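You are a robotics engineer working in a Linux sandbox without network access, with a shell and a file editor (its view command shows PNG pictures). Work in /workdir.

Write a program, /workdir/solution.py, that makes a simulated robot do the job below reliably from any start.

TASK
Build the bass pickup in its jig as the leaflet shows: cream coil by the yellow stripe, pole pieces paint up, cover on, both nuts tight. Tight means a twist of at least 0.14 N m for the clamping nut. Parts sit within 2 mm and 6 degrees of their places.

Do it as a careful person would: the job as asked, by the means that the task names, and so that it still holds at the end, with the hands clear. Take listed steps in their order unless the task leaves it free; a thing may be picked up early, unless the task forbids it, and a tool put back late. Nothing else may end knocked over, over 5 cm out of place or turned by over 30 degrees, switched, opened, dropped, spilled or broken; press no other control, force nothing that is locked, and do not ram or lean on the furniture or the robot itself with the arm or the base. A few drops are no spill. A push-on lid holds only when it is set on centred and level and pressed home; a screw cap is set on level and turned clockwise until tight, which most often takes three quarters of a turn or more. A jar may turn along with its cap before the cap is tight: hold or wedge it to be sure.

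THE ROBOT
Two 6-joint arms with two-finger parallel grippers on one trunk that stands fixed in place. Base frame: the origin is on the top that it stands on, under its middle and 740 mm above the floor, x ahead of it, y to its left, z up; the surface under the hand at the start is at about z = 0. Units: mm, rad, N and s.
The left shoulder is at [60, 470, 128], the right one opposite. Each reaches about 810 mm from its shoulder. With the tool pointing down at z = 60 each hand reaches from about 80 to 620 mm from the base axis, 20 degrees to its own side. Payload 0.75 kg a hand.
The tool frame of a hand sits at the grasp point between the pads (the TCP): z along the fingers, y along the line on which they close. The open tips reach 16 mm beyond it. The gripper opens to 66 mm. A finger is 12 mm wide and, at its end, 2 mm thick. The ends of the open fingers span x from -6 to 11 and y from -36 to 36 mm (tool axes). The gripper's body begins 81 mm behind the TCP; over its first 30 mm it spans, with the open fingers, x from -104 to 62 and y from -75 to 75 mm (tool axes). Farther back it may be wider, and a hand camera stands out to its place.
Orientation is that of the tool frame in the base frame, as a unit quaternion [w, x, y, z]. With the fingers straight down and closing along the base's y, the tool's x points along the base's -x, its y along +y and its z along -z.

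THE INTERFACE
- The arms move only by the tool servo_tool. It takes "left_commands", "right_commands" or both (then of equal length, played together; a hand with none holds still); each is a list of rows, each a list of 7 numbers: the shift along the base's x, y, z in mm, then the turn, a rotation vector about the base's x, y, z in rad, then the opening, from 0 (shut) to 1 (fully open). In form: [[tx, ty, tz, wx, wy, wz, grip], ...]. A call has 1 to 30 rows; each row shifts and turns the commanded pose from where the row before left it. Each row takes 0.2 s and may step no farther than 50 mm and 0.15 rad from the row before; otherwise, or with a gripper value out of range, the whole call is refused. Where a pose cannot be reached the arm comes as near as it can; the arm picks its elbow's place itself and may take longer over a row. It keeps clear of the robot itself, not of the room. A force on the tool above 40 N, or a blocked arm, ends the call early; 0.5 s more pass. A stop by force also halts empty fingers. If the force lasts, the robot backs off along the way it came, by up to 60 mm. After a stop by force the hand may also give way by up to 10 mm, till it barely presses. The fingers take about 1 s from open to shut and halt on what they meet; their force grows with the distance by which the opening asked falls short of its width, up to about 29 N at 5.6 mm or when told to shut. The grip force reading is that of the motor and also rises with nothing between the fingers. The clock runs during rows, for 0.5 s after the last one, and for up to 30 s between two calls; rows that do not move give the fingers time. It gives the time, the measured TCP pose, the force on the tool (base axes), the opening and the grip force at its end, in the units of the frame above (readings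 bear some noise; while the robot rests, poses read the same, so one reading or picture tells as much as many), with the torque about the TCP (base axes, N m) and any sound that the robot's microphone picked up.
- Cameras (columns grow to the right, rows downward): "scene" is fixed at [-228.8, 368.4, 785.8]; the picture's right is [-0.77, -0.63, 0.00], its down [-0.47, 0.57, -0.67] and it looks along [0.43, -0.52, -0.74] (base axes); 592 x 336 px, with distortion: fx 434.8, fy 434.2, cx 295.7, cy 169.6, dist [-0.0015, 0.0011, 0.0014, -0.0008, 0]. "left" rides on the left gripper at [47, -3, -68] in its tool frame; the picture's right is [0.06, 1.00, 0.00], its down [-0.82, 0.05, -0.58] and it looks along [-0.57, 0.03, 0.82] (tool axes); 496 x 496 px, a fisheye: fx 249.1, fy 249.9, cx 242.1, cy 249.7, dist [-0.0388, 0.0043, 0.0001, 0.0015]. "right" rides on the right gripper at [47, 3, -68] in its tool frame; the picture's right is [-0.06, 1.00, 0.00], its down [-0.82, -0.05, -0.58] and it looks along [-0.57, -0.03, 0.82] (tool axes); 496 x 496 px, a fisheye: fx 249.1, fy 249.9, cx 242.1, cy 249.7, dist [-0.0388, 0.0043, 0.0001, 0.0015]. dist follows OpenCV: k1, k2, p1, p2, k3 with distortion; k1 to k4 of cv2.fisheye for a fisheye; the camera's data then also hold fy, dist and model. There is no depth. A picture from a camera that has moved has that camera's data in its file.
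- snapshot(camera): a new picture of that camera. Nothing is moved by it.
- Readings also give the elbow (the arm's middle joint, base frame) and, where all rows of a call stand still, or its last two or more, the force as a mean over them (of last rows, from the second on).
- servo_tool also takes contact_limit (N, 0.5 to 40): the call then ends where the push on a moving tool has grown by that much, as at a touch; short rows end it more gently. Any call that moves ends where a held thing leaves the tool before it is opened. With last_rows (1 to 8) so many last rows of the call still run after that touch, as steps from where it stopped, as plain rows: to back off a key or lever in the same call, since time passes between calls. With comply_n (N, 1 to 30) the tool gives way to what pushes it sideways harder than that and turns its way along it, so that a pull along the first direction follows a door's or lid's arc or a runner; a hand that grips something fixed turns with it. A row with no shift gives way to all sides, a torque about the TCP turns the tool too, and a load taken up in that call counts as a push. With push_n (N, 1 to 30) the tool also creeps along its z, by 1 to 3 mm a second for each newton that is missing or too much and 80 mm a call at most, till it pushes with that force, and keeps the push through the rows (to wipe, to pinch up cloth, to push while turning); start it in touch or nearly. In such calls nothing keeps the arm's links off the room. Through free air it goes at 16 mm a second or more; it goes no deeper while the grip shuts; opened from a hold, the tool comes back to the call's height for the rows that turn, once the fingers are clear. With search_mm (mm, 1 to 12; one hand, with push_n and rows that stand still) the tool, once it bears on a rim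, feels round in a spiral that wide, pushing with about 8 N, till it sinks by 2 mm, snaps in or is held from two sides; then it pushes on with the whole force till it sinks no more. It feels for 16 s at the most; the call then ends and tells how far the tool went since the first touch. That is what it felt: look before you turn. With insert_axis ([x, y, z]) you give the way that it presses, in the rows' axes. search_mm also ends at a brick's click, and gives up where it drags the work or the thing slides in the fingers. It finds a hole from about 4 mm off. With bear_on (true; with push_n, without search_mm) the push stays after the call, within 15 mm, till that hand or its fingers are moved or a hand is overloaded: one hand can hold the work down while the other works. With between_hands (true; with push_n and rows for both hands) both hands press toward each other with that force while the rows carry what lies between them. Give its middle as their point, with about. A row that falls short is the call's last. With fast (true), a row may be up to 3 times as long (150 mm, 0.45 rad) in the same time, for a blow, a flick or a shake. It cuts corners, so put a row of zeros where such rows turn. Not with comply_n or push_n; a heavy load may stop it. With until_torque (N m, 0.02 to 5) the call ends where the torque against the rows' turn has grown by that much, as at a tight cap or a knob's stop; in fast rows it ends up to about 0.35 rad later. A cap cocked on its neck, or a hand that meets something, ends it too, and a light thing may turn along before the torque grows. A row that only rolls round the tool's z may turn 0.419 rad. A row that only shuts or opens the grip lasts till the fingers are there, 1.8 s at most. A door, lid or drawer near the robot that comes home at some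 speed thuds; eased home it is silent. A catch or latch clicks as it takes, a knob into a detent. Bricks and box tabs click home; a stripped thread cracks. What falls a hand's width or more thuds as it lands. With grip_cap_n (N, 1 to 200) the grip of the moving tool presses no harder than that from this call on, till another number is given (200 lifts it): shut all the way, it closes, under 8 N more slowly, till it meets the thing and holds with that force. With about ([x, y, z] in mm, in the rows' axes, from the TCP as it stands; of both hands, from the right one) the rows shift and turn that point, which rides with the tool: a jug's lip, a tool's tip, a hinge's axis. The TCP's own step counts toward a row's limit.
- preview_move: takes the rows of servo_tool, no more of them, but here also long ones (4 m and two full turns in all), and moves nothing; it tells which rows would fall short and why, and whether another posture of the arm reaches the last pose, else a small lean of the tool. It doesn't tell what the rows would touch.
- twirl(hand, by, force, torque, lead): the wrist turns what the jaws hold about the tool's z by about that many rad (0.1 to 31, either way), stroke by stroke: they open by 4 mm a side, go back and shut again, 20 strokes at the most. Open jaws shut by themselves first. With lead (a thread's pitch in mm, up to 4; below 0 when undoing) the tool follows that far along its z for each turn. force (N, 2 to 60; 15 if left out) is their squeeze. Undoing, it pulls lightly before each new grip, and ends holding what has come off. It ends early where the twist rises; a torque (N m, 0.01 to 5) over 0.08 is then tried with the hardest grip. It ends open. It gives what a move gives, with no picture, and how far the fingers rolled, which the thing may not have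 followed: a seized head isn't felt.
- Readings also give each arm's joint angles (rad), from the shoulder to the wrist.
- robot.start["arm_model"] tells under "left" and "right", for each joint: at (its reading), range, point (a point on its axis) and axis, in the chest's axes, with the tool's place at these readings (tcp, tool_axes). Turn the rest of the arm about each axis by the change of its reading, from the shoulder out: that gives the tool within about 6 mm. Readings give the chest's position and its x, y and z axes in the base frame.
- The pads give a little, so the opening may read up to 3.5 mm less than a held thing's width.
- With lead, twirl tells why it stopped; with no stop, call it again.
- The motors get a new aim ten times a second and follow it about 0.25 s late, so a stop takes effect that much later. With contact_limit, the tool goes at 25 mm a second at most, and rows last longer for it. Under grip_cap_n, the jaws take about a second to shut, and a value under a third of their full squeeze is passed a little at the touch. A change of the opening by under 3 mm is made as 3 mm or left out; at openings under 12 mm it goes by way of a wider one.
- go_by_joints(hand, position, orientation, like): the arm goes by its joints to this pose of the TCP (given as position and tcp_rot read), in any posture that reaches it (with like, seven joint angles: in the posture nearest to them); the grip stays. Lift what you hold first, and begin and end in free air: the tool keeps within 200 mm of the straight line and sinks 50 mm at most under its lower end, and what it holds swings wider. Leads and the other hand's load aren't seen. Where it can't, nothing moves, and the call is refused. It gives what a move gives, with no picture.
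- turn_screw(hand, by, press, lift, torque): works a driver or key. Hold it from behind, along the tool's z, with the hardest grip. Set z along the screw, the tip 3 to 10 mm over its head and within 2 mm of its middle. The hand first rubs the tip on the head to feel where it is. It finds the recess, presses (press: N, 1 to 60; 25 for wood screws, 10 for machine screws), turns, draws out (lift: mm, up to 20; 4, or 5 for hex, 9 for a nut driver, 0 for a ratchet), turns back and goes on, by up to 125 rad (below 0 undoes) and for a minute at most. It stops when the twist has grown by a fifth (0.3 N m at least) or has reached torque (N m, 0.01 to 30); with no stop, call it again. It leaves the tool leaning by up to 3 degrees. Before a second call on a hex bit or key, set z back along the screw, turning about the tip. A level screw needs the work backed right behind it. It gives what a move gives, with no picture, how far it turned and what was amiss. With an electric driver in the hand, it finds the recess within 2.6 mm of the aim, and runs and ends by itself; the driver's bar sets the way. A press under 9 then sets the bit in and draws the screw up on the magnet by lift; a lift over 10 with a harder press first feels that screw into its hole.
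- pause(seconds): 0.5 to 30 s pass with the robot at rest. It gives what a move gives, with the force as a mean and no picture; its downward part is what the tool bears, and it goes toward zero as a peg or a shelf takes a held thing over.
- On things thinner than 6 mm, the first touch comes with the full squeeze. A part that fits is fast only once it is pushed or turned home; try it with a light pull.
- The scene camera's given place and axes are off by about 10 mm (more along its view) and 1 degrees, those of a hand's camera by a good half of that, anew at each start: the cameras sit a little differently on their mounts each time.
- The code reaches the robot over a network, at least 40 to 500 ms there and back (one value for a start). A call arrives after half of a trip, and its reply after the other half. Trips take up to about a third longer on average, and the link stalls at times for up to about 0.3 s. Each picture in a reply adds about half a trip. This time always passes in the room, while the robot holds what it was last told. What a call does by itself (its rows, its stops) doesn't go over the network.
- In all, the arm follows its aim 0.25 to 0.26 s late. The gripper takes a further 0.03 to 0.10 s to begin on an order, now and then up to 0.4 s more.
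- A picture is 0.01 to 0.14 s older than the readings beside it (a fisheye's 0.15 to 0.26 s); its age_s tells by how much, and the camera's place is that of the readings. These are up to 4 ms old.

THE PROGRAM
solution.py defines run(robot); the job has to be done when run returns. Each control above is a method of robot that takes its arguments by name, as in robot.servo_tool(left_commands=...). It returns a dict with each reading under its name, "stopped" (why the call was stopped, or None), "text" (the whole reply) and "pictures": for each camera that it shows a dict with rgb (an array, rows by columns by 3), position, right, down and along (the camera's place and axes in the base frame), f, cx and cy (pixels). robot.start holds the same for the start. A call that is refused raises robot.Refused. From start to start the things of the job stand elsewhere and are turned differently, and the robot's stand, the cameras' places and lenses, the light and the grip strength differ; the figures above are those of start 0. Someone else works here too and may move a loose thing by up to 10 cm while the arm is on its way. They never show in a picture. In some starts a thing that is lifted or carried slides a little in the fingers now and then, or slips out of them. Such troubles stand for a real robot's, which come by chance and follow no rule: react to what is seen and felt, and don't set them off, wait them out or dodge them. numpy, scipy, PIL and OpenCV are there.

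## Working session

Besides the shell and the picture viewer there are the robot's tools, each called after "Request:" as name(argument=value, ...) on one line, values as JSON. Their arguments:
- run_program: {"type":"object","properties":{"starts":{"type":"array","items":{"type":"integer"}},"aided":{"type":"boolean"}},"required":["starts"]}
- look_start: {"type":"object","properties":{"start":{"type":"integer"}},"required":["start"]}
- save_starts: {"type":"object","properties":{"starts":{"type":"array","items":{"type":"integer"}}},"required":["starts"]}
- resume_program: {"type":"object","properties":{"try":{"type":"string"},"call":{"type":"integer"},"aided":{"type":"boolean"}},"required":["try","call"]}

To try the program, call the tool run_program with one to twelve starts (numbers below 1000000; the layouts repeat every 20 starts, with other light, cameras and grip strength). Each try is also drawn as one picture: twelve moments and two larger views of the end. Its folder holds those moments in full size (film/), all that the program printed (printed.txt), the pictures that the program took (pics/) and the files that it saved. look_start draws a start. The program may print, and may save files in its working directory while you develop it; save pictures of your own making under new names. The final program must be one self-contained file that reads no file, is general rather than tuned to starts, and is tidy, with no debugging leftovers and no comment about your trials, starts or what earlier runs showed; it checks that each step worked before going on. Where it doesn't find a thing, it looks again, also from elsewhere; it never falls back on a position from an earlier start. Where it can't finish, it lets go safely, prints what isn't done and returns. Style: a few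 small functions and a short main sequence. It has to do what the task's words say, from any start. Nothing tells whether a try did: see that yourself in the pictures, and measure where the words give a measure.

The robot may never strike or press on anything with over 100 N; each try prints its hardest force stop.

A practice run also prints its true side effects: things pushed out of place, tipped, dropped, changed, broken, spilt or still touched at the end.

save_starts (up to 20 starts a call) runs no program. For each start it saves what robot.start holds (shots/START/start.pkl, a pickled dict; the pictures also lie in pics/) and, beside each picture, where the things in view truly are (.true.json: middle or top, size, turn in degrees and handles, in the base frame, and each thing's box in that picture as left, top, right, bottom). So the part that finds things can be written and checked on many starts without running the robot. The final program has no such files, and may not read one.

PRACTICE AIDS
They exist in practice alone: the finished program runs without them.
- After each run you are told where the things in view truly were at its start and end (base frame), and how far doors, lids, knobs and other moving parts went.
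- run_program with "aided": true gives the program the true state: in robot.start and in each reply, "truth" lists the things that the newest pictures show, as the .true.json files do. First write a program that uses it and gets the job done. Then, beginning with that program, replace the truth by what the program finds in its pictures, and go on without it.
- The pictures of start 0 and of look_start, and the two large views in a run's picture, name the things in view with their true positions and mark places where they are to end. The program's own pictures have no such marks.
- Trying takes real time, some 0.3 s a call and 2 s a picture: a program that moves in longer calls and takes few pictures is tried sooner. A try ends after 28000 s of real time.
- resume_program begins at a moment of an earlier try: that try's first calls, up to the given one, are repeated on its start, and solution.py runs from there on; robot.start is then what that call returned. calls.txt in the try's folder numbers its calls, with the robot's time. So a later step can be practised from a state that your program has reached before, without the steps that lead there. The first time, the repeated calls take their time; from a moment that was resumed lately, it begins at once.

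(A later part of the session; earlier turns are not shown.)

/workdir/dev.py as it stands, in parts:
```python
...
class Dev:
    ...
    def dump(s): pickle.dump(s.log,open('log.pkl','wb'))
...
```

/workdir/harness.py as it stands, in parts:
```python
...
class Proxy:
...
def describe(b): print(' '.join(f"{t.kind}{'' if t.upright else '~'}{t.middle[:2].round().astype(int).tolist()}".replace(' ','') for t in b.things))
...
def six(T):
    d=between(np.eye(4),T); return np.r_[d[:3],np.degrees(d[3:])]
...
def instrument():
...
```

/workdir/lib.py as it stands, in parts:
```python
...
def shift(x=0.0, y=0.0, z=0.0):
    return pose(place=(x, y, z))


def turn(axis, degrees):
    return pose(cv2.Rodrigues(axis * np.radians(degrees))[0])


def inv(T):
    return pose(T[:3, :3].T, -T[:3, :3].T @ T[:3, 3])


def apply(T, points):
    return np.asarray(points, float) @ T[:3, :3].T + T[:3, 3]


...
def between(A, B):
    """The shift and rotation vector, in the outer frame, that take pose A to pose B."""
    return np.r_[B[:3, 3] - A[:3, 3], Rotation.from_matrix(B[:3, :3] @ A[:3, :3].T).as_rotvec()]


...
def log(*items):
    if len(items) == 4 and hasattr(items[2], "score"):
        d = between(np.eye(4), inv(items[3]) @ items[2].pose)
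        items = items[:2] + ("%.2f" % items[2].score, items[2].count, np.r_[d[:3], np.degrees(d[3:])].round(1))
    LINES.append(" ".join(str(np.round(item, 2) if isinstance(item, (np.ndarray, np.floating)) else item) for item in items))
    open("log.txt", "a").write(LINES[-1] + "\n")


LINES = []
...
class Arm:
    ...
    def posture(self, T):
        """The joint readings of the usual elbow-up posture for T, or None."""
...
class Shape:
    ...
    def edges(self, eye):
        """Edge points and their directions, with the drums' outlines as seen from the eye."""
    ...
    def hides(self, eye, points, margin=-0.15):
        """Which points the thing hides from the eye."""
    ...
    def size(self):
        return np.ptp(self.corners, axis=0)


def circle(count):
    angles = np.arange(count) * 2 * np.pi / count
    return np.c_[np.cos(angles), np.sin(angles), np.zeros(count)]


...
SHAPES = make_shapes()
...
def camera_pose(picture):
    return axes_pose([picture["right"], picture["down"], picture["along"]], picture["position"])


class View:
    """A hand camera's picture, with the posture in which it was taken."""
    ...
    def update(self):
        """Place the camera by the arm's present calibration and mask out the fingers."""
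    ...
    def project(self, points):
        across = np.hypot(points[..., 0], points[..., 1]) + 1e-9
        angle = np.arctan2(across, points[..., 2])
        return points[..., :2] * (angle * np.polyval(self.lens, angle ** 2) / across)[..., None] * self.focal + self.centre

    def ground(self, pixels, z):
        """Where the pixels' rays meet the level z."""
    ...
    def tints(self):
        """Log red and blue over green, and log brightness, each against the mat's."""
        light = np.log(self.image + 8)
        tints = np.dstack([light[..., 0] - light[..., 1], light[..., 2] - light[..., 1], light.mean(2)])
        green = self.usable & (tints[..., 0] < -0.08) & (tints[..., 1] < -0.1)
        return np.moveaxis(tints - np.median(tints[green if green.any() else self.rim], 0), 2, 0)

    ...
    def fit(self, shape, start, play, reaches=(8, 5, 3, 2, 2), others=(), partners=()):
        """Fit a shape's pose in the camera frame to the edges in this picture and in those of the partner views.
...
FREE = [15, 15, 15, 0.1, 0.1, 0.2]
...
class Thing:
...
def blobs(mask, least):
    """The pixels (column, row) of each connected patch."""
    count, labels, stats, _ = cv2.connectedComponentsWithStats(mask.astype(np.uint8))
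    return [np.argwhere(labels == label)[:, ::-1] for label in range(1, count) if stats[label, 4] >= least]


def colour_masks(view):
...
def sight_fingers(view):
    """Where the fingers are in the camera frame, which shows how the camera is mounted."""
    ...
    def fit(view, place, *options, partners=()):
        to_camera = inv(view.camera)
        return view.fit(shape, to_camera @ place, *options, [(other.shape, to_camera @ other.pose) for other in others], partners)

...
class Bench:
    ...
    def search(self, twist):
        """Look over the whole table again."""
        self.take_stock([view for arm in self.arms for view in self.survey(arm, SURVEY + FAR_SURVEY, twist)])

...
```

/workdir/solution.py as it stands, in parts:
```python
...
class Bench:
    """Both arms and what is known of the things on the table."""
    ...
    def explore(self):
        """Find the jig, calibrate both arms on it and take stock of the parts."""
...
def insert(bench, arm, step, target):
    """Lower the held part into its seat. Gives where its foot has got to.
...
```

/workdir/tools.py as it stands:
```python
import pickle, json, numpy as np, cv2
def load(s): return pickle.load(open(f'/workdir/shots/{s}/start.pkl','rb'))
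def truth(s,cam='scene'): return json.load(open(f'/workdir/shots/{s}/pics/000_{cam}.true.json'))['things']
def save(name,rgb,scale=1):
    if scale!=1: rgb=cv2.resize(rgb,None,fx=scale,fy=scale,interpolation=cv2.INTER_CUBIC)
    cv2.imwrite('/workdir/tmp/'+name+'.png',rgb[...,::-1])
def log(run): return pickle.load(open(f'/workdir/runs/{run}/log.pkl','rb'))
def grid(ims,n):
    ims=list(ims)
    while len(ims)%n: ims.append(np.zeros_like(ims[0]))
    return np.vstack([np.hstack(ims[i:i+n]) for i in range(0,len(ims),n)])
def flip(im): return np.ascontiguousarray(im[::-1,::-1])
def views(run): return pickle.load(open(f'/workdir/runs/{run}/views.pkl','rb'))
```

View /workdir/tmp/s98.png

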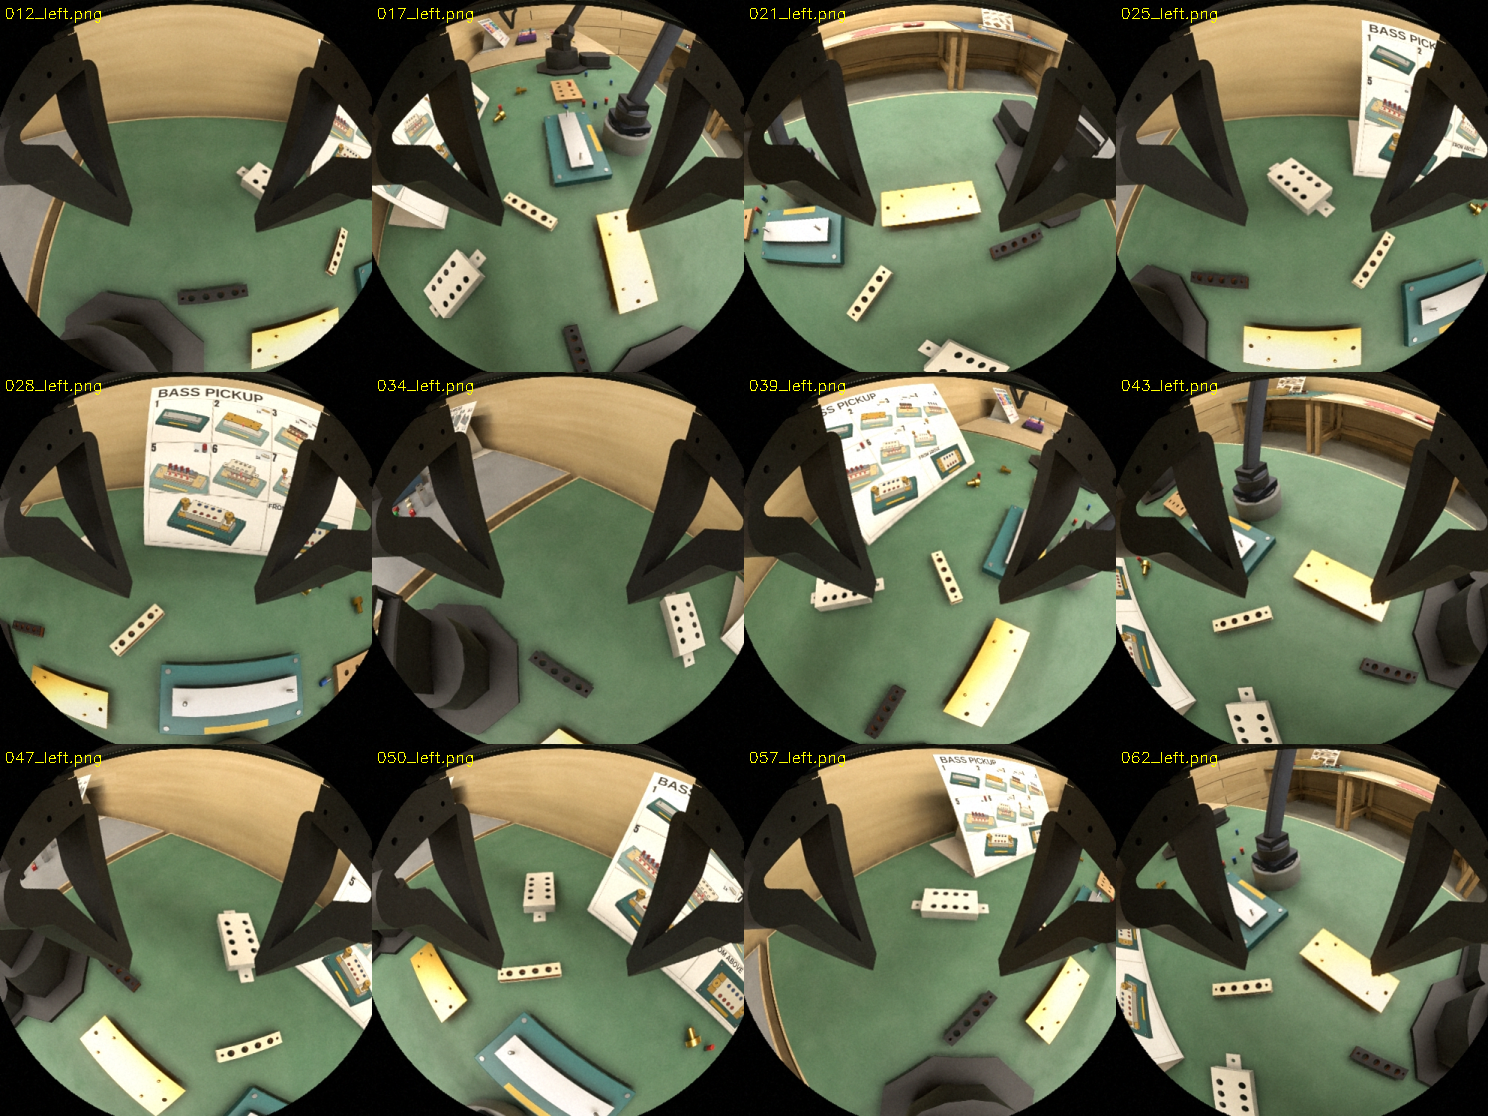

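View /workdir/tmp/s99.png

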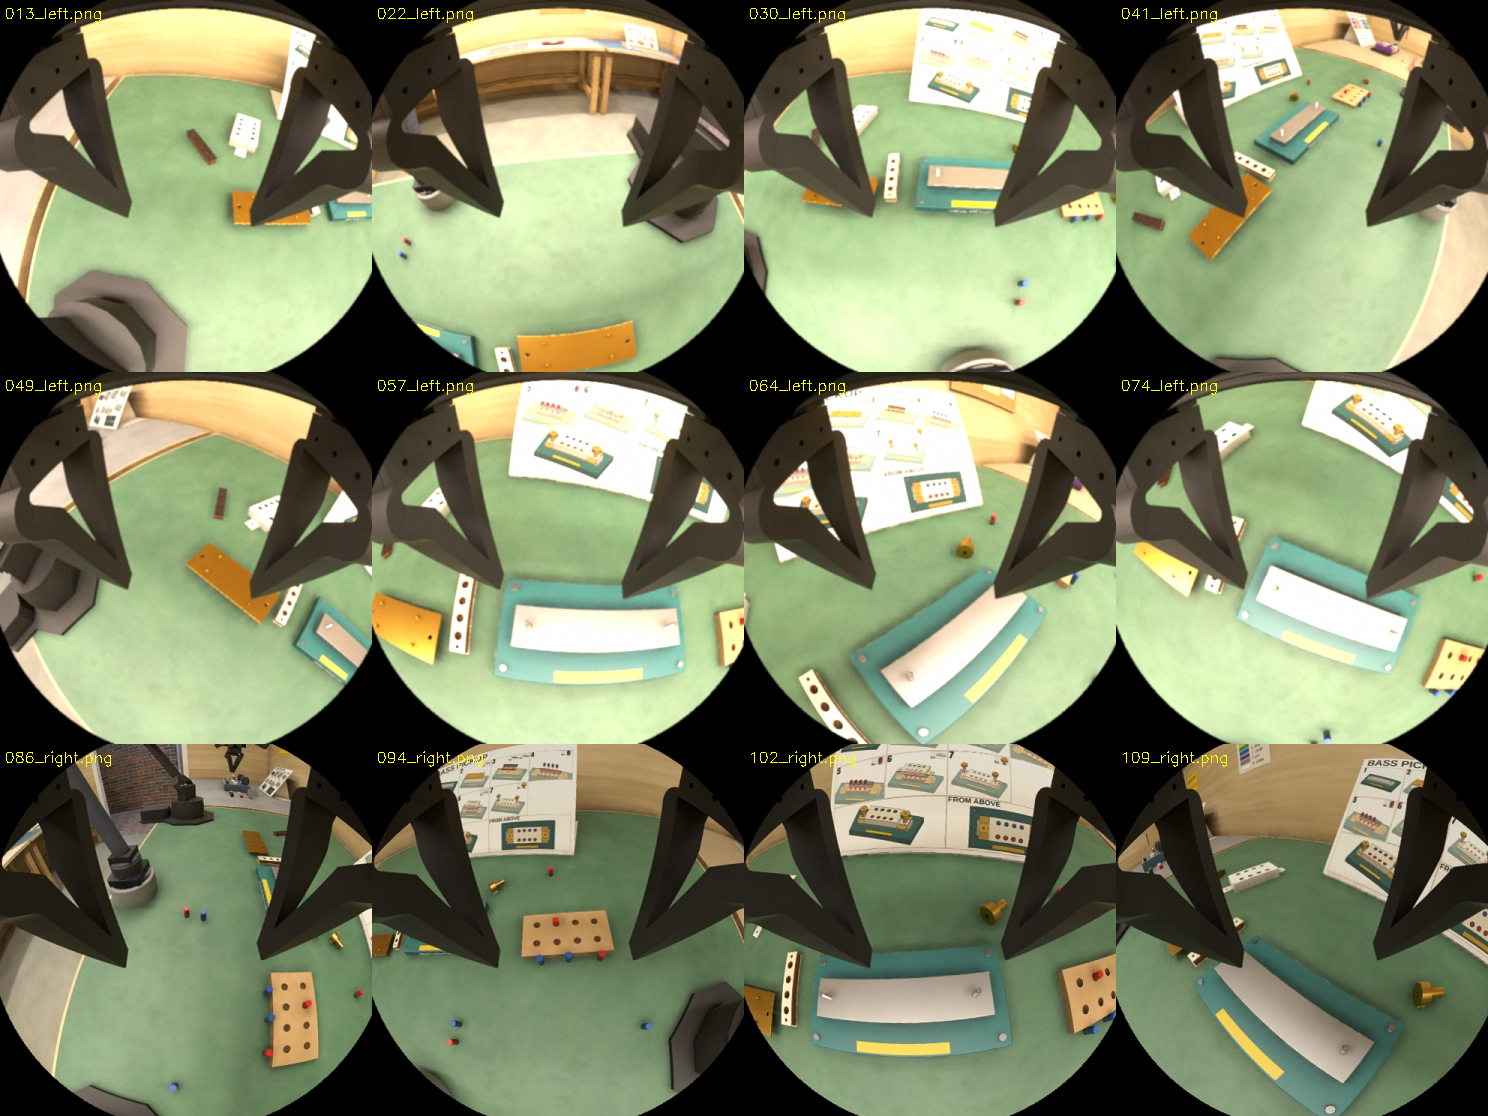

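```bash
cd /workdir && cat > explore_main.py <<'E'
import sys; sys.path.insert(0,'/workdir')
import harness, lib, pickle, traceback
harness.instrument()
def run(robot):
    pickle.dump(robot.start,open('start.pkl','wb'))
    b=lib.Bench(harness.Proxy(robot))
    try: b.explore()
    except lib.SETBACKS as t: print('FAILED',t)
    harness.describe(b)
E
cp explore_main.py solution.py; cat stock_test.py; ls shots | head -30; ls shots | wc -l; du -sh shots runs; df -h . | tail -1
```

```text
from show import *
import glob,time,sys,re
lib.log=lambda *a: LINES.append(a)
def explore_views(run):
    b=bench(run+'/ck_explored.pkl'); n=b.robot.n; f=open(f'runs/{run}/log.pkl','rb'); views=[]
    while f.peek(1):
        e=pickle.load(f)
        if int(e['tag'])>=n: break
        a=b.arms[e['hand']=='right']; a.q=e['q']; a.width=e['width']; views.append(View(a,e['pic']))
    return b,views
if __name__=='__main__':
  for run in sys.argv[1:]:
    run=run.replace('runs/',''); b,views=explore_views(run); old=b.things; b.ground=Ground(); b.things=[b.jig]; LINES.clear()
    near=views[:-4]; b.ground.add(near,{v:colour_masks(v) for v in near},[b.jig])
    t0=time.time(); b.take_stock(views); s=''
    for k in ("rack", "plate", "cover", "cream", "black"):
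        o=[t for t in old if t.kind==k]; n=[t for t in b.things if t.kind==k]
        sc=max([l[3] for l in LINES if l[1]==k],default=0)
        s+=f" {k} {sc:.2f} "+(('%.1f'%np.linalg.norm(o[0].middle-n[0].middle)+('' if n[0].pose[2,2]>0.99999 else 'T')) if o and n else 'MISSING' if o else 'new' if n else 'NONE')
    print(run,len(views),s,[sum(t.kind==k for t in b.things) for k in COUNTS],f'{time.time()-t0:.0f}s',flush=True)
0
1
10
11
12
13
14
15
16
17
18
19
2
3
4
5
6
7
8
9
20
59M	shots
24G	runs
/dev/vda        252G   26G   56G  32% /
```

Request:
run_program(starts=[98,99])

```text
start 98: the program ran to its end; ended at 131 s after 82 calls; force stops 0; side effects: none; picture: runs/092_start98/film.png
truly, at the start (base frame, mm): pickup baseplate middle [83.0, 235.0, 18.0], turned -90.0 degrees; pickup coil middle [208.0, 132.0, 6.0], turned 140.0 degrees; pole piece middle [-7.0, -145.0, 10.0], turned 33.0 degrees; pole piece middle [72.0, -250.0, 14.0], turned -90.0 degrees; pole piece middle [57.0, -140.0, 10.0], turned -86.0 degrees; pole piece middle [275.0, -179.0, 10.0], turned -154.0 degrees; pickup coil middle [170.0, 357.0, 6.0], turned 95.0 degrees; pole piece middle [104.0, -145.0, 5.0], turned -169.0 degrees; pole piece middle [-4.0, -344.0, 10.0], turned -124.0 degrees; pole piece middle [30.0, -127.0, 10.0], turned -89.0 degrees; pole piece middle [-68.0, -267.0, 10.0], turned -85.0 degrees; pickup cover middle [341.0, 244.0, 10.0], turned -135.0 degrees; clamping nut middle [275.0, -132.0, 11.0], turned 50.0 degrees; clamping nut middle [217.0, -267.0, 11.0], turned 177.0 degrees; leaflet middle [440.0, -74.0, 133.0], turned -96.0 degrees
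truly, at the end (base frame, mm): pickup baseplate middle [83.0, 235.0, 18.0], turned -90.0 degrees; pickup coil middle [208.0, 132.0, 6.0], turned 140.0 degrees; pole piece middle [-7.0, -145.0, 10.0], turned 33.0 degrees; pole piece middle [72.0, -250.0, 14.0], turned -90.0 degrees; pole piece middle [57.0, -140.0, 10.0], turned -86.0 degrees; pole piece middle [275.0, -179.0, 10.0], turned -154.0 degrees; pickup coil middle [170.0, 357.0, 6.0], turned 95.0 degrees; pole piece middle [104.0, -145.0, 5.0], turned -169.0 degrees; pole piece middle [-4.0, -344.0, 10.0], turned -124.0 degrees; pole piece middle [30.0, -127.0, 10.0], turned -89.0 degrees; pole piece middle [-68.0, -267.0, 10.0], turned -85.0 degrees; pickup cover middle [341.0, 244.0, 10.0], turned -135.0 degrees; clamping nut middle [275.0, -132.0, 11.0], turned 50.0 degrees; clamping nut middle [217.0, -267.0, 11.0], turned 177.0 degrees; leaflet middle [440.0, -74.0, 133.0], turned -96.0 degrees
jig[114,-1] rack[87,-235] plate[85,235] cover[344,242] cream[210,131] black[174,356] red[57,-140] red[-7,-144] red[272,-179] red[71,-250] blue[30,-127] blue~[105,-145] blue~[-78,-277] blue[-69,-265] nut~[214,-267] nut~[275,-134] stand[85,235]

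start 99: the program ran to its end; ended at 139 s after 91 calls; force stops 0; side effects: none; picture: runs/092_start99/film.png
truly, at the start (base frame, mm): pickup baseplate middle [283.0, 235.0, 18.0], turned -90.0 degrees; pickup coil middle [322.0, 141.0, 6.0], turned -175.0 degrees; pole piece middle [118.0, -61.0, 10.0], turned -114.0 degrees; pole piece middle [245.0, -282.0, 10.0], turned 17.0 degrees; pole piece middle [304.0, -220.0, 14.0], turned -90.0 degrees; pole piece middle [430.0, -214.0, 10.0], turned 26.0 degrees; pickup coil middle [418.0, 361.0, 6.0], turned 31.0 degrees; pole piece middle [245.0, -195.0, 10.0], turned -114.0 degrees; pole piece middle [133.0, -331.0, 10.0], turned -139.0 degrees; pole piece middle [147.0, -67.0, 10.0], turned 22.0 degrees; pole piece middle [247.0, -235.0, 10.0], turned 49.0 degrees; pickup cover middle [474.0, 260.0, 10.0], turned -17.0 degrees; clamping nut middle [407.0, -107.0, 11.0], turned -57.0 degrees; clamping nut middle [292.0, -394.0, 11.0], turned -78.0 degrees; leaflet middle [624.0, -78.0, 133.0], turned -100.0 degrees
truly, at the end (base frame, mm): pickup baseplate middle [283.0, 235.0, 18.0], turned -90.0 degrees; pickup coil middle [322.0, 141.0, 6.0], turned -175.0 degrees; pole piece middle [118.0, -61.0, 10.0], turned -114.0 degrees; pole piece middle [245.0, -282.0, 10.0], turned 17.0 degrees; pole piece middle [304.0, -220.0, 14.0], turned -90.0 degrees; pole piece middle [430.0, -214.0, 10.0], turned 26.0 degrees; pickup coil middle [418.0, 361.0, 6.0], turned 31.0 degrees; pole piece middle [245.0, -195.0, 10.0], turned -114.0 degrees; pole piece middle [133.0, -331.0, 10.0], turned -139.0 degrees; pole piece middle [147.0, -67.0, 10.0], turned 22.0 degrees; pole piece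 middle [247.0, -235.0, 10.0], turned 49.0 degrees; pickup cover middle [474.0, 260.0, 10.0], turned -17.0 degrees; clamping nut middle [407.0, -107.0, 11.0], turned -57.0 degrees; clamping nut middle [292.0, -394.0, 11.0], turned -78.0 degrees
jig[326,-3] rack[295,-238] plate[293,222] cream[338,137] black[433,352] red[251,-283] red[129,-59] red[436,-223] red[312,-223] blue[253,-197] blue[157,-66] blue[138,-330] blue[254,-238] nut~[295,-398] nut~[418,-113] stand[293,222]
```

Request:
save_starts(starts=[98,99,1000,1001,1002,1003,1004,1005,1006,1007,1008,1009,1010,1011,1012,1013,1014,1015,1016,1017])

```text
shots/98: start.pkl, pics/000_scene.true.json, pics/000_right.true.json, pics/000_left.true.json
shots/99: start.pkl, pics/000_scene.true.json, pics/000_right.true.json, pics/000_left.true.json
shots/1000: start.pkl, pics/000_scene.true.json, pics/000_right.true.json, pics/000_left.true.json
shots/1001: start.pkl, pics/000_scene.true.json, pics/000_right.true.json, pics/000_left.true.json
shots/1002: start.pkl, pics/000_scene.true.json, pics/000_right.true.json, pics/000_left.true.json
shots/1003: start.pkl, pics/000_scene.true.json, pics/000_right.true.json, pics/000_left.true.json
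shots/1004: start.pkl, pics/000_scene.true.json, pics/000_right.true.json, pics/000_left.true.json
shots/1005: start.pkl, pics/000_scene.true.json, pics/000_right.true.json, pics/000_left.true.json
shots/1006: start.pkl, pics/000_scene.true.json, pics/000_right.true.json, pics/000_left.true.json
shots/1007: start.pkl, pics/000_scene.true.json, pics/000_right.true.json, pics/000_left.true.json
shots/1008: start.pkl, pics/000_scene.true.json, pics/000_right.true.json, pics/000_left.true.json
shots/1009: start.pkl, pics/000_scene.true.json, pics/000_right.true.json, pics/000_left.true.json
shots/1010: start.pkl, pics/000_scene.true.json, pics/000_right.true.json, pics/000_left.true.json
shots/1011: start.pkl, pics/000_scene.true.json, pics/000_right.true.json, pics/000_left.true.json
shots/1012: start.pkl, pics/000_scene.true.json, pics/000_right.true.json, pics/000_left.true.json
shots/1013: start.pkl, pics/000_scene.true.json, pics/000_right.true.json, pics/000_left.true.json
shots/1014: start.pkl, pics/000_scene.true.json, pics/000_right.true.json, pics/000_left.true.json
shots/1015: start.pkl, pics/000_scene.true.json, pics/000_right.true.json, pics/000_left.true.json
shots/1016: start.pkl, pics/000_scene.true.json, pics/000_right.true.json, pics/000_left.true.json
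shots/1017: start.pkl, pics/000_scene.true.json, pics/000_right.true.json, pics/000_left.true.json
```

```bash
cd /workdir && cat > offline.py <<'E'
"""Rebuild a run's views from its pics folder (needs shots/START/start.pkl or the run's start.pkl)."""
from show import *
import glob,json,os,re
lib.log=lambda *a: LINES.append(a)
def start_of(run):
    n=re.search(r'start(\d+)',run).group(1)
    p=f'/workdir/runs/{run}/start.pkl'
    return pickle.load(open(p if os.path.exists(p) else f'/workdir/shots/{n}/start.pkl','rb'))
def fresh(run):
    class Rb: Refused=Exception
    r=Rb(); r.start=start_of(run); return Bench(r)
def views_of(run,b,limit=999):
    fs=sorted(glob.glob(f'/workdir/runs/{run}/pics/*_[lr]*.png'),key=lambda f:int(os.path.basename(f).split('_')[0]))
    out=[]
    for f in [f for f in fs if not os.path.basename(f).startswith('000')][:limit]:
        pic=json.load(open(f[:-3]+'json')); pic['rgb']=cv2.imread(f)[...,::-1].copy()
        a=b.arms['right' in os.path.basename(f)]; keep_=a.errors; a.errors=np.zeros(13)
        q=a.posture(camera_pose(pic)@inv(a.nominal_mount)); a.errors=keep_
        if q is None: print('no posture',f); continue
        a.q=q; v=View(a,pic); v.rgb=pic['rgb']; v.name=os.path.basename(f)[:-4]; out.append(v)
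    return out
def draw(v,shape,T,im=None,col=(255,0,255)):
    im=v.rgb.copy() if im is None else im
    eye=inv(T)[:3,3]; P,_=shape.edges(eye); P=P[~shape.hides(eye,P)]
    for p in v.project(apply(T,P)): cv2.circle(im,tuple(np.int32(p*16).tolist()),20,col,-1,cv2.LINE_AA,4)
    return im
E
python - <<'E'
from offline import *
for run in ('091_start98','091_start99'):
    b=fresh(run); V=views_of(run,b); print(run,b.arms[0].width)
    for a in b.arms:
        own=[v for v in V if v.arm is a][:5]
        if not own: continue
        S=[sight_fingers(v) for v in own]
        for s in S: print(a.hand,s.view.name,'%.2f'%s.fit.score,s.fit.count,six(inv(a.nominal_mount@s.fit.pose)), 'dark',np.percentile(s.view.image.mean(2)[s.view.rim&~s.view.usable],[10,50,80]).round())
E
```

```text
091_start98 66.1
left 012_left 0.99 111 [-5.53  1.96 -3.65 -0.07 -0.29  0.33] dark [ 24.  31. 100.]
left 017_left 1.00 112 [-5.54  1.98 -3.55 -0.07 -0.28  0.34] dark [20. 30. 89.]
left 021_left 0.96 108 [-5.53  1.95 -3.64 -0.05 -0.26  0.32] dark [21. 30. 54.]
left 025_left 0.99 111 [-5.52  1.99 -3.63 -0.01 -0.23  0.38] dark [ 26.  36. 103.]
left 028_left 0.99 111 [-5.53  1.99 -3.62 -0.03 -0.24  0.36] dark [26. 36. 98.]
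091_start99 65.9
left 013_left 0.99 111 [-1.13  0.17 -3.89  0.27 -0.06 -0.9 ] dark [41. 54. 83.]
left 018_left 0.97 109 [-1.14  0.17 -3.85  0.22 -0.16 -0.87] dark [35. 45. 63.]
left 022_left 0.95 106 [-1.16  0.09 -3.88  0.18 -0.06 -1.  ] dark [34. 43. 63.]
left 026_left 0.99 111 [-1.14  0.14 -3.94  0.21 -0.13 -0.92] dark [44. 56. 83.]
left 030_left 0.98 110 [-1.16  0.19 -3.97  0.27 -0.22 -0.83] dark [48. 64. 88.]
right 081_right 1.00 112 [-3.91  1.85  5.09  0.1   0.06 -0.14] dark [22. 32. 92.]
right 086_right 1.00 112 [-3.91  1.86  5.08  0.12  0.04 -0.13] dark [21. 30. 64.]
right 090_right 0.95 106 [-3.93  1.88  5.08  0.15  0.07 -0.09] dark [17. 25. 45.]
right 094_right 1.00 112 [-3.92  1.86  5.07  0.11  0.04 -0.12] dark [23. 31. 88.]
right 097_right 0.98 110 [-3.93  1.86  5.05  0.1   0.01 -0.13] dark [21. 30. 80.]
```

```bash
cd /workdir && cat > jigtest.py <<'E'
from offline import *
import sys
def mounts(b,V):
    for a in b.arms:
        own=[v for v in V if v.arm is a][:5]
        if own: a.errors[7:]=between(np.eye(4),inv(a.nominal_mount@max((sight_fingers(v) for v in own[-3:]),key=lambda s:s.fit.count).fit.pose))
    for v in V: v.update()
if __name__=='__main__':
  for run in sys.argv[1:]:
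    b=fresh(run); V=views_of(run,b); mounts(b,V); ims=[]; shape=SHAPES['jig']; size=shape.size; print(run,len(shape.points))
    for view in V:
        mask=colour_masks(view)['teal']
        for pixels in blobs(mask,400):
            middle, sides, angle = cv2.minAreaRect(np.float32(view.ground(pixels, size[2] * 0.6)[:, :2]))
            ok=(0.75 < max(sides) / size[1] < 1.3 and -10 < min(sides) - size[0] < 10 + size[2])
            s=f'{view.name} {len(pixels)} {np.round(middle)} {np.round(sides)} {ok}'
            if ok:
                start = inv(view.camera) @ shift(*middle, 0) @ turn(Z, angle + 90 * (sides[0] > sides[1]))
                fit = max((view.fit(shape, start @ turn(Z, spin) @ shift(x, y), FREE, (10, 6, 4, 2, 2)) for spin in (0, 180) for x, y in ((0, 0), (5, 0), (-5, 0), (0, 8), (0, -8))),key=lambda fit: fit.count)
                s+=f' {fit.score:.2f} {fit.count} {six(view.camera@fit.pose).round(1)}'
                im=draw(view,shape,fit.pose); im[mask&(np.indices(mask.shape).sum(0)%4==0)]=(0,255,255); im=flip(im); cv2.putText(im,view.name,(4,16),0,.55,(255,255,0),1); ims.append(im)
            if len(pixels)>1500: print(s)
    save('s'+run[-2:],grid(ims[:9],3))
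E
python jigtest.py 091_start98 091_start99
```

```text
091_start98 342
017_left 2550 [142.  12.] [ 94. 213.] True 0.27 91 [ 131.6    5.     2.    -3.4   -3.5 -159.2]
021_left 2138 [134.   1.] [ 72. 200.] False
025_left 3260 [142.   9.] [ 95. 213.] True 0.27 85 [ 135.4   13.     4.    -2.7   -0.6 -160.1]
028_left 4845 [134.   1.] [193.  56.] False
039_left 1994 [147.   3.] [ 33. 202.] False
047_left 1523 [134.  64.] [54. 68.] False
050_left 4780 [136.   2.] [ 45. 192.] False
066_left 1862 [110.  51.] [100.  92.] False
073_left 4068 [133.   0.] [195.  57.] False
091_start99 342
030_left 3680 [324.  14.] [108. 166.] True 0.80 184 [320.8   2.3   8.5   0.1  -2.6   0.8]
041_left 2456 [328.   7.] [108. 189.] True 0.82 270 [328.4   8.3   4.9   1.1  -3.3   1.3]
045_left 3236 [330.   6.] [102. 188.] True 0.82 273 [330.1   6.9   4.3   0.8  -2.9   1.2]
049_left 3116 [325.  20.] [105. 165.] True 0.74 203 [ 332.2   20.    -3.4    6.1    5.  -177.1]
052_left 2502 [325. -34.] [114. 106.] False
052_left 1857 [322.  64.] [107.  67.] False
057_left 14989 [318.   2.] [ 97. 182.] True 0.87 268 [ 319.6    0.1   -3.7    5.6    1.9 -178.7]
061_left 7092 [322.   5.] [ 94. 182.] True 0.71 234 [320.6   0.3  -4.6   1.1  -2.7   0.9]
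064_left 15662 [317.  -0.] [ 98. 185.] True 0.75 235 [ 318.    -2.1   -1.9    5.6    1.  -179.2]
069_left 9260 [325.   2.] [ 82. 182.] False
074_left 2315 [319. -53.] [92. 59.] False
074_left 5589 [324.  38.] [ 83. 115.] False
097_right 4249 [330. -15.] [113. 171.] True 0.94 225 [326.8  -3.9   9.4  -1.5  -3.7   0.1]
102_right 17070 [319.  -5.] [100. 186.] True 0.89 290 [320.   -3.1  -1.6  -2.   -3.4   0.5]
106_right 8483 [319.  -7.] [ 98. 181.] True 0.88 301 [319.8  -3.7  -3.4  -2.   -3.    0.7]
109_right 18773 [317.  -3.] [101. 186.] True 0.88 278 [318.3  -0.5  -0.3  -1.7  -3.    1.1]
113_right 10569 [320.  -4.] [185.  94.] True 0.90 309 [316.5  -3.9  -4.3  -2.4  -2.9   1.1]
116_right 10081 [317.  -9.] [ 96. 180.] True 0.89 291 [317.6  -7.3  -7.   -2.9  -2.9   0.6]
116_right 1665 [ 621. -228.] [227. 175.] False
126_right 5312 [329.  -3.] [111. 192.] True 0.97 231 [326.5  -2.6   7.8  -1.3  -3.9   0.3]
129_right 1723 [362. -59.] [142.  53.] False
137_left 1727 [308.  32.] [146.  58.] False
```

View /workdir/tmp/s99.png

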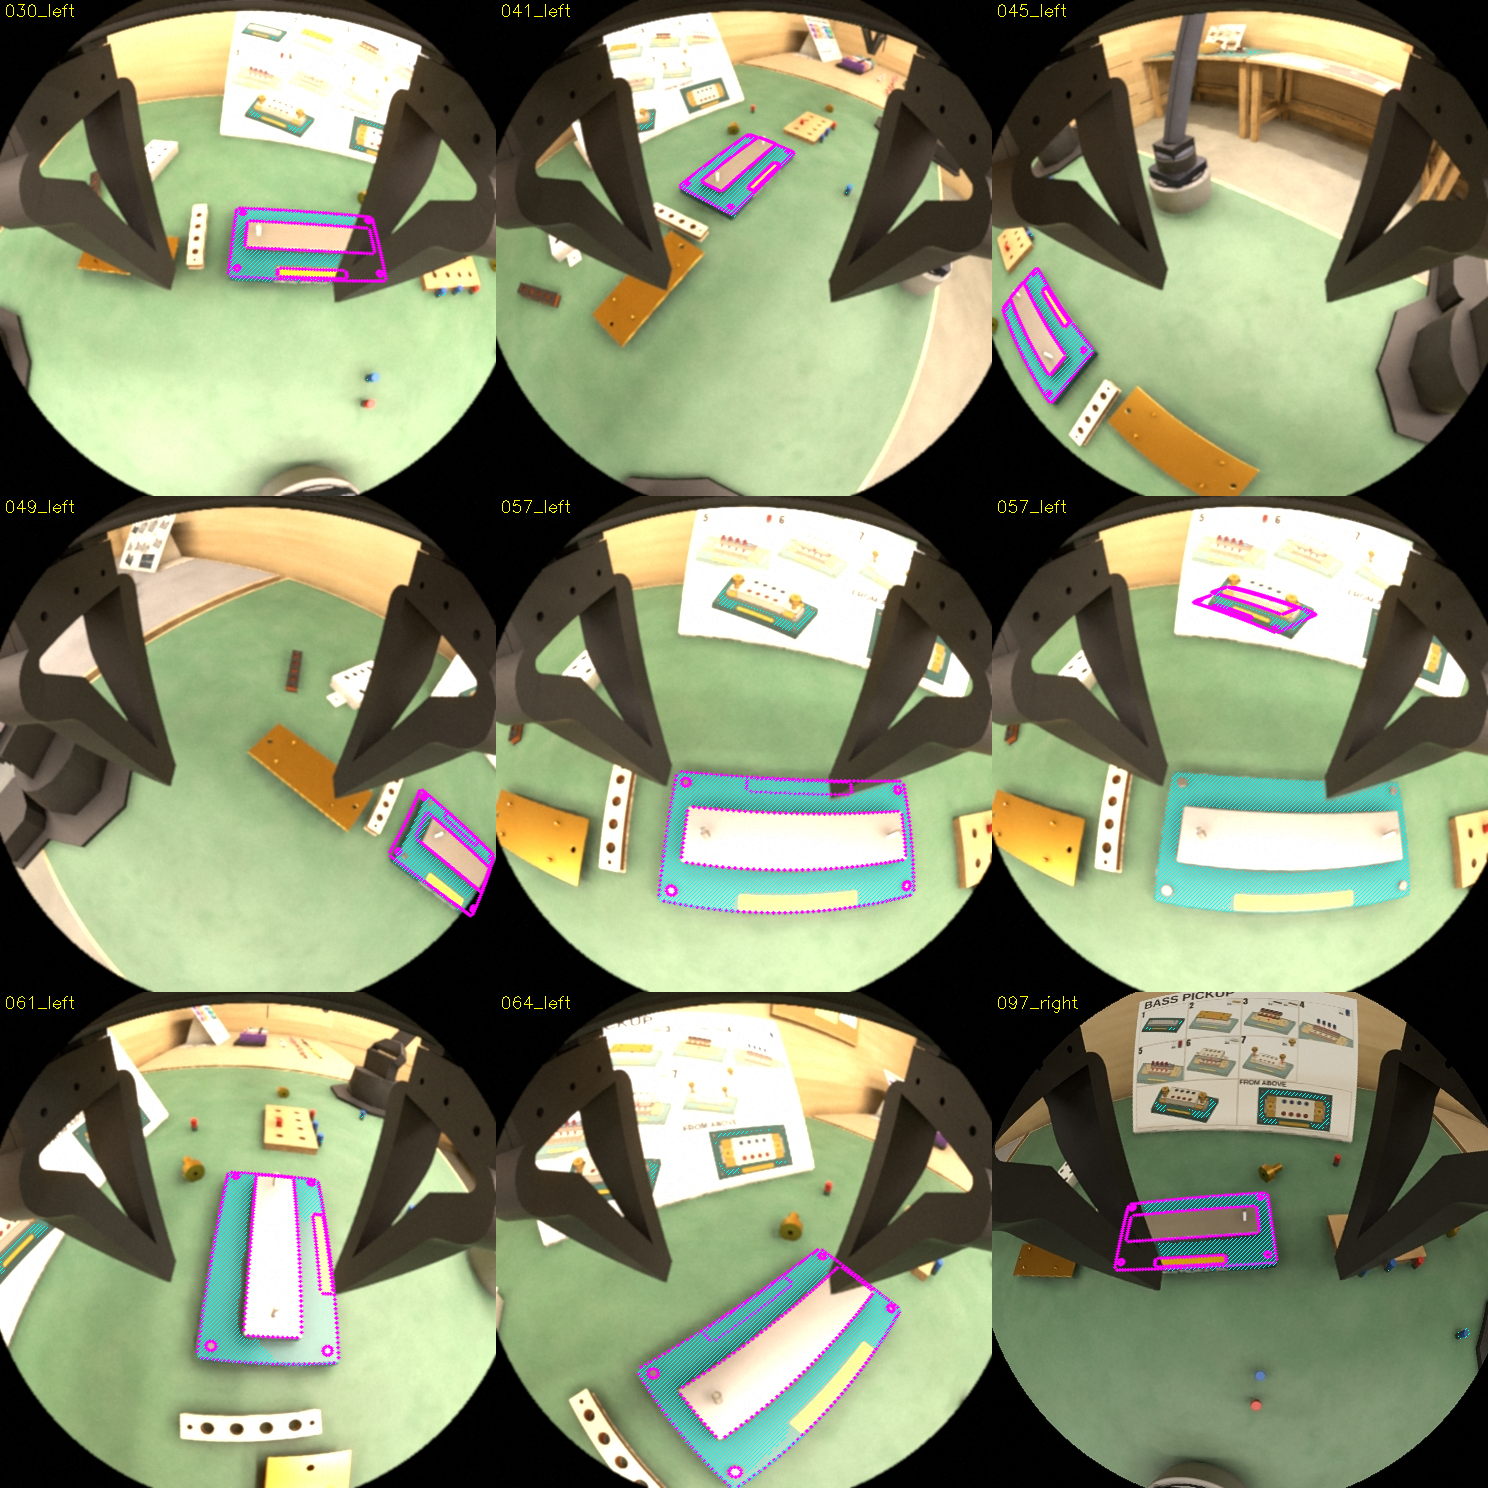

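```bash
cd /workdir && python - <<'E'
from jigtest import *
b=fresh('091_start98'); V=views_of('091_start98',b); mounts(b,V); ims=[]
for v in V:
    if v.name[:3] in ('017','028','050'):
        m=colour_masks(v)['teal']; r,bl,l=v.tints()
        im=v.rgb.copy(); im[m]=(0,255,255); ims.append(flip(im))
for v in V:
    if v.name[:3] in ('017','028','050'):
        r,bl,l=v.tints(); ims.append(flip(np.uint8(np.clip(np.dstack([r*400+128,l*100+128,bl*400+128]),0,255))))
        if v.name[:3]=='028':
            for p in [(300,465),(230,470),(380,440),(260,445),(260,490)]:
                x,y=495-p[0],495-p[1]; print(p,v.rgb[y,x],r[y,x].round(2),bl[y,x].round(2),l[y,x].round(2))
save('s',grid(ims,3))
E
```

```text
(300, 465) [105 130 121] 0.03 0.23 0.14
(230, 470) [119 149 140] 0.0 0.24 0.25
(380, 440) [242 235 229] 0.24 0.27 0.79
(260, 445) [241 233 225] 0.25 0.26 0.78
(260, 490) [ 89 101  79] 0.11 0.08 -0.12
```

View /workdir/tmp/s.png

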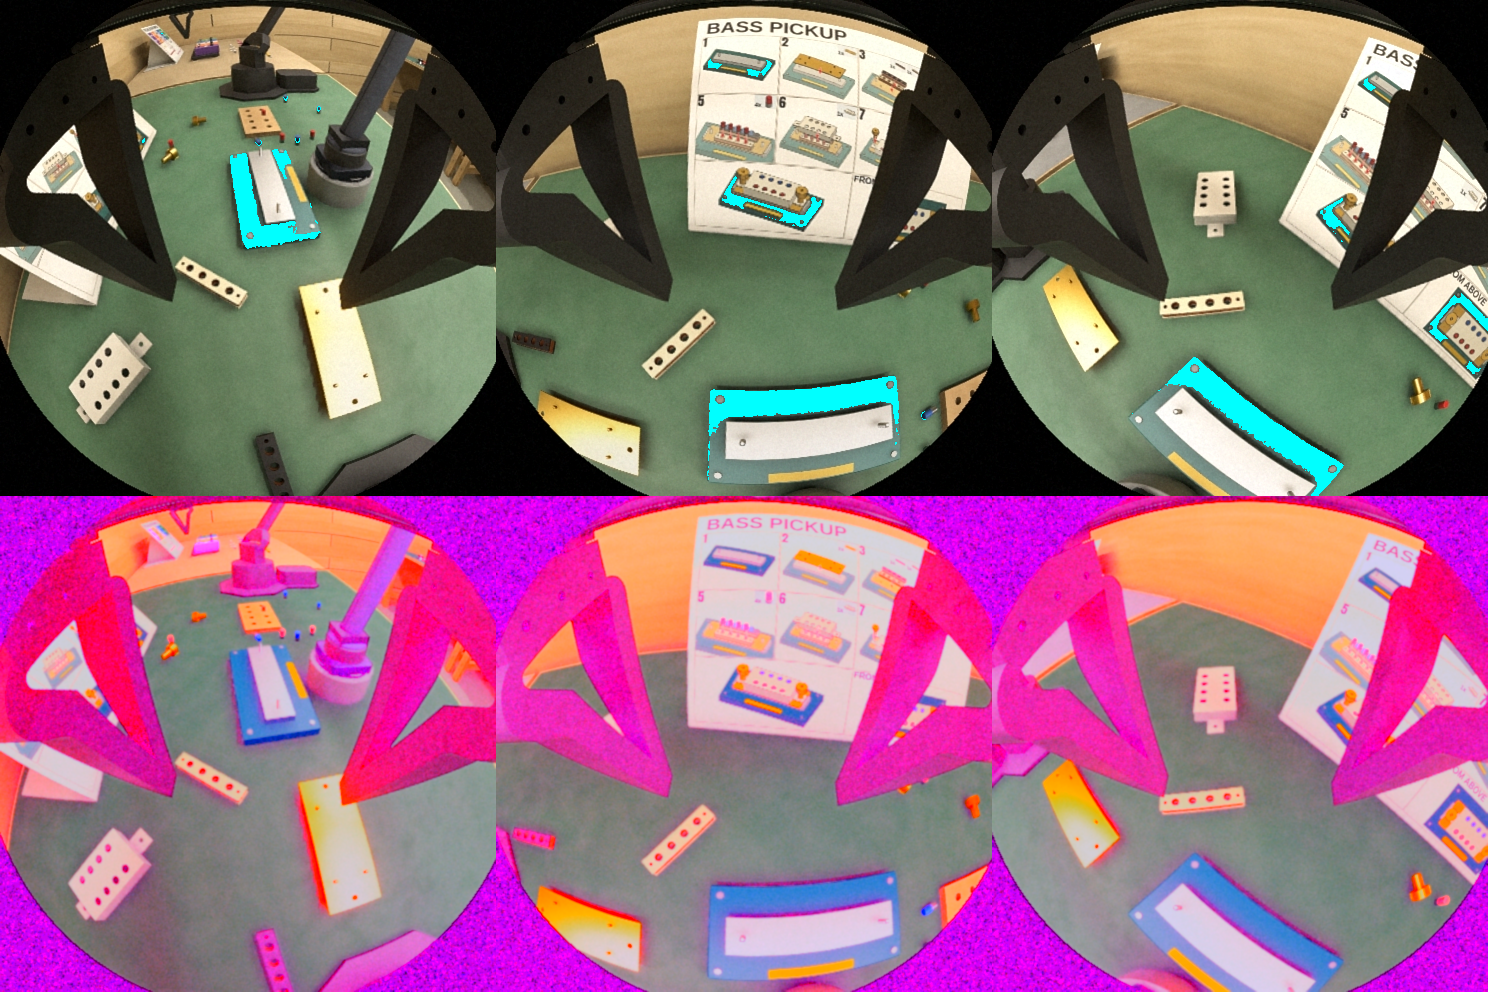

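```bash
cd /workdir && cat > camstats.py <<'E'
import cv2,numpy as np,glob,re,pickle,os,sys
from scipy.ndimage import gaussian_filter
def stats(f):
    im=cv2.imread(f)[...,::-1].astype(np.float32); L=np.log(cv2.GaussianBlur(im,(0,0),.7)+8)
    r,b=L[...,0]-L[...,1],L[...,2]-L[...,1]
    g=(r<-.08)&(b<-.1)&(im[...,1]>25); g=cv2.erode(np.uint8(g),np.ones((7,7)))>0
    if g.sum()<100: return [0]*8
    grey=im.mean(2); noise=1.48*np.median(np.abs(grey-cv2.GaussianBlur(grey,(0,0),1.5))[g])
    gr=np.hypot(*np.gradient(cv2.GaussianBlur(grey,(0,0),.5))); gs=np.hypot(*np.gradient(cv2.GaussianBlur(grey,(0,0),2.5)))
    e=gs>np.percentile(gs,98); sharp=np.percentile(gr[e],80)/np.percentile(gs[e],80)
    return [np.median(im[...,1][g]),np.percentile(im[...,1][g],97),np.median(r[g]),np.median(b[g]),noise,sharp,np.percentile(L.mean(2)[g],95)-np.percentile(L.mean(2)[g],5),(im.min(2)>250).mean()]
D=pickle.load(open('tmp/cams.pkl','rb')) if os.path.exists('tmp/cams.pkl') else {}
for f in glob.glob('runs/*_start*/pics/000_[lr]*.png')+glob.glob('shots/*/pics/000_[lr]*.png'):
    n=int(re.search(r'(?:start|shots/)(\d+)',f).group(1)); k=(n,'LR'['right' in f])
    if k not in D: D[k]=stats(f)
pickle.dump(D,open('tmp/cams.pkl','wb'))
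K=list(D); A=np.array([D[k] for k in K]); print(len(K))
for j,name in enumerate('G G97 red blue noise sharp spread white'.split()):
    o=np.argsort(A[:,j]); f=lambda i:f'{K[i][0]}{K[i][1]}:{A[i,j]:.3g}'
    print(name,'med %.3g'%np.median(A[:,j]),'| low',*map(f,o[:7]),'| high',*map(f,o[::-1][:9]))
E
python camstats.py
```

```text
204
G med 122 | low 1015L:91 90R:93 78L:94 9R:95 1010L:95 9L:95 3R:96 | high 99L:211 28L:179 41R:161 80L:158 31R:156 0R:151 34L:151 1007R:148 67L:147
G97 med 149 | low 9R:109 90R:110 1010L:110 1015L:111 9L:112 78L:112 3R:114 | high 99L:252 28L:225 41R:197 80L:195 6L:185 31R:184 0R:182 8R:182 1006L:182
red med -0.231 | low 1005R:-0.344 46L:-0.315 2R:-0.296 79L:-0.291 43R:-0.29 97L:-0.287 78R:-0.278 | high 99L:-0.143 1008R:-0.144 30L:-0.149 7L:-0.152 17L:-0.165 1004R:-0.167 22L:-0.168 1004L:-0.171 76L:-0.175
blue med -0.275 | low 17R:-0.342 72R:-0.333 17L:-0.332 14L:-0.329 30L:-0.327 1013R:-0.324 44L:-0.324 | high 1005R:-0.17 78R:-0.185 42L:-0.208 26R:-0.214 1007L:-0.217 2R:-0.218 1017R:-0.218 49R:-0.221 20R:-0.221
noise med 1.18 | low 3R:0.678 30R:0.685 29R:0.689 10R:0.714 79L:0.725 27L:0.736 5L:0.74 | high 37R:2.28 31R:2.25 41R:2.24 94L:2.24 14L:2.2 1016R:2.19 33L:2.18 87R:2.14 91R:2.12
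sharp med 2.64 | low 1003R:2.03 90R:2.03 14R:2.05 42R:2.06 26L:2.07 29L:2.09 1002R:2.09 | high 25L:3.31 18L:3.3 37R:3.26 30L:3.21 21L:3.18 37L:3.17 86R:3.17 94R:3.16 1000R:3.14
spread med 0.405 | low 85R:0.228 5R:0.24 65R:0.264 43L:0.269 25R:0.272 3L:0.272 1003R:0.282 | high 16L:0.587 56L:0.576 76L:0.545 96L:0.54 36L:0.534 85L:0.531 25L:0.529 8R:0.518 1016L:0.511
white med 0 | low 1L:0 46L:0 17R:0 17L:0 78L:0 78R:0 5R:0 | high 41R:0.0762 99L:0.0627 80L:0.0512 1007R:0.0503 28L:0.0361 1006L:0.0222 34R:0.0117 31R:0.0115 34L:0.0114
```

Request:
save_starts(starts=[1018,1019,1020,1021,1022,1023,1024,1025,1026,1027,1028,1029,1030,1031,1032,1033,1034,1035,1036,1037])

```text
shots/1018: start.pkl, pics/000_scene.true.json, pics/000_right.true.json, pics/000_left.true.json
shots/1019: start.pkl, pics/000_scene.true.json, pics/000_right.true.json, pics/000_left.true.json
shots/1020: start.pkl, pics/000_scene.true.json, pics/000_right.true.json, pics/000_left.true.json
shots/1021: start.pkl, pics/000_scene.true.json, pics/000_right.true.json, pics/000_left.true.json
shots/1022: start.pkl, pics/000_scene.true.json, pics/000_right.true.json, pics/000_left.true.json
shots/1023: start.pkl, pics/000_scene.true.json, pics/000_right.true.json, pics/000_left.true.json
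shots/1024: start.pkl, pics/000_scene.true.json, pics/000_right.true.json, pics/000_left.true.json
shots/1025: start.pkl, pics/000_scene.true.json, pics/000_right.true.json, pics/000_left.true.json
shots/1026: start.pkl, pics/000_scene.true.json, pics/000_right.true.json, pics/000_left.true.json
shots/1027: start.pkl, pics/000_scene.true.json, pics/000_right.true.json, pics/000_left.true.json
shots/1028: start.pkl, pics/000_scene.true.json, pics/000_right.true.json, pics/000_left.true.json
shots/1029: start.pkl, pics/000_scene.true.json, pics/000_right.true.json, pics/000_left.true.json
shots/1030: start.pkl, pics/000_scene.true.json, pics/000_right.true.json, pics/000_left.true.json
shots/1031: start.pkl, pics/000_scene.true.json, pics/000_right.true.json, pics/000_left.true.json
shots/1032: start.pkl, pics/000_scene.true.json, pics/000_right.true.json, pics/000_left.true.json
shots/1033: start.pkl, pics/000_scene.true.json, pics/000_right.true.json, pics/000_left.true.json
shots/1034: start.pkl, pics/000_scene.true.json, pics/000_right.true.json, pics/000_left.true.json
shots/1035: start.pkl, pics/000_scene.true.json, pics/000_right.true.json, pics/000_left.true.json
shots/1036: start.pkl, pics/000_scene.true.json, pics/000_right.true.json, pics/000_left.true.json
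shots/1037: start.pkl, pics/000_scene.true.json, pics/000_right.true.json, pics/000_left.true.json
```

Request:
save_starts(starts=[1038,1039,1040,1041,1042,1043,1044,1045,1046,1047,1048,1049,1050,1051,1052,1053,1054,1055,1056,1057])

```text
shots/1038: start.pkl, pics/000_scene.true.json, pics/000_right.true.json, pics/000_left.true.json
shots/1039: start.pkl, pics/000_scene.true.json, pics/000_right.true.json, pics/000_left.true.json
shots/1040: start.pkl, pics/000_scene.true.json, pics/000_right.true.json, pics/000_left.true.json
shots/1041: start.pkl, pics/000_scene.true.json, pics/000_right.true.json, pics/000_left.true.json
shots/1042: start.pkl, pics/000_scene.true.json, pics/000_right.true.json, pics/000_left.true.json
shots/1043: start.pkl, pics/000_scene.true.json, pics/000_right.true.json, pics/000_left.true.json
shots/1044: start.pkl, pics/000_scene.true.json, pics/000_right.true.json, pics/000_left.true.json
shots/1045: start.pkl, pics/000_scene.true.json, pics/000_right.true.json, pics/000_left.true.json
shots/1046: start.pkl, pics/000_scene.true.json, pics/000_right.true.json, pics/000_left.true.json
shots/1047: start.pkl, pics/000_scene.true.json, pics/000_right.true.json, pics/000_left.true.json
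shots/1048: start.pkl, pics/000_scene.true.json, pics/000_right.true.json, pics/000_left.true.json
shots/1049: start.pkl, pics/000_scene.true.json, pics/000_right.true.json, pics/000_left.true.json
shots/1050: start.pkl, pics/000_scene.true.json, pics/000_right.true.json, pics/000_left.true.json
shots/1051: start.pkl, pics/000_scene.true.json, pics/000_right.true.json, pics/000_left.true.json
shots/1052: start.pkl, pics/000_scene.true.json, pics/000_right.true.json, pics/000_left.true.json
shots/1053: start.pkl, pics/000_scene.true.json, pics/000_right.true.json, pics/000_left.true.json
shots/1054: start.pkl, pics/000_scene.true.json, pics/000_right.true.json, pics/000_left.true.json
shots/1055: start.pkl, pics/000_scene.true.json, pics/000_right.true.json, pics/000_left.true.json
shots/1056: start.pkl, pics/000_scene.true.json, pics/000_right.true.json, pics/000_left.true.json
shots/1057: start.pkl, pics/000_scene.true.json, pics/000_right.true.json, pics/000_left.true.json
```

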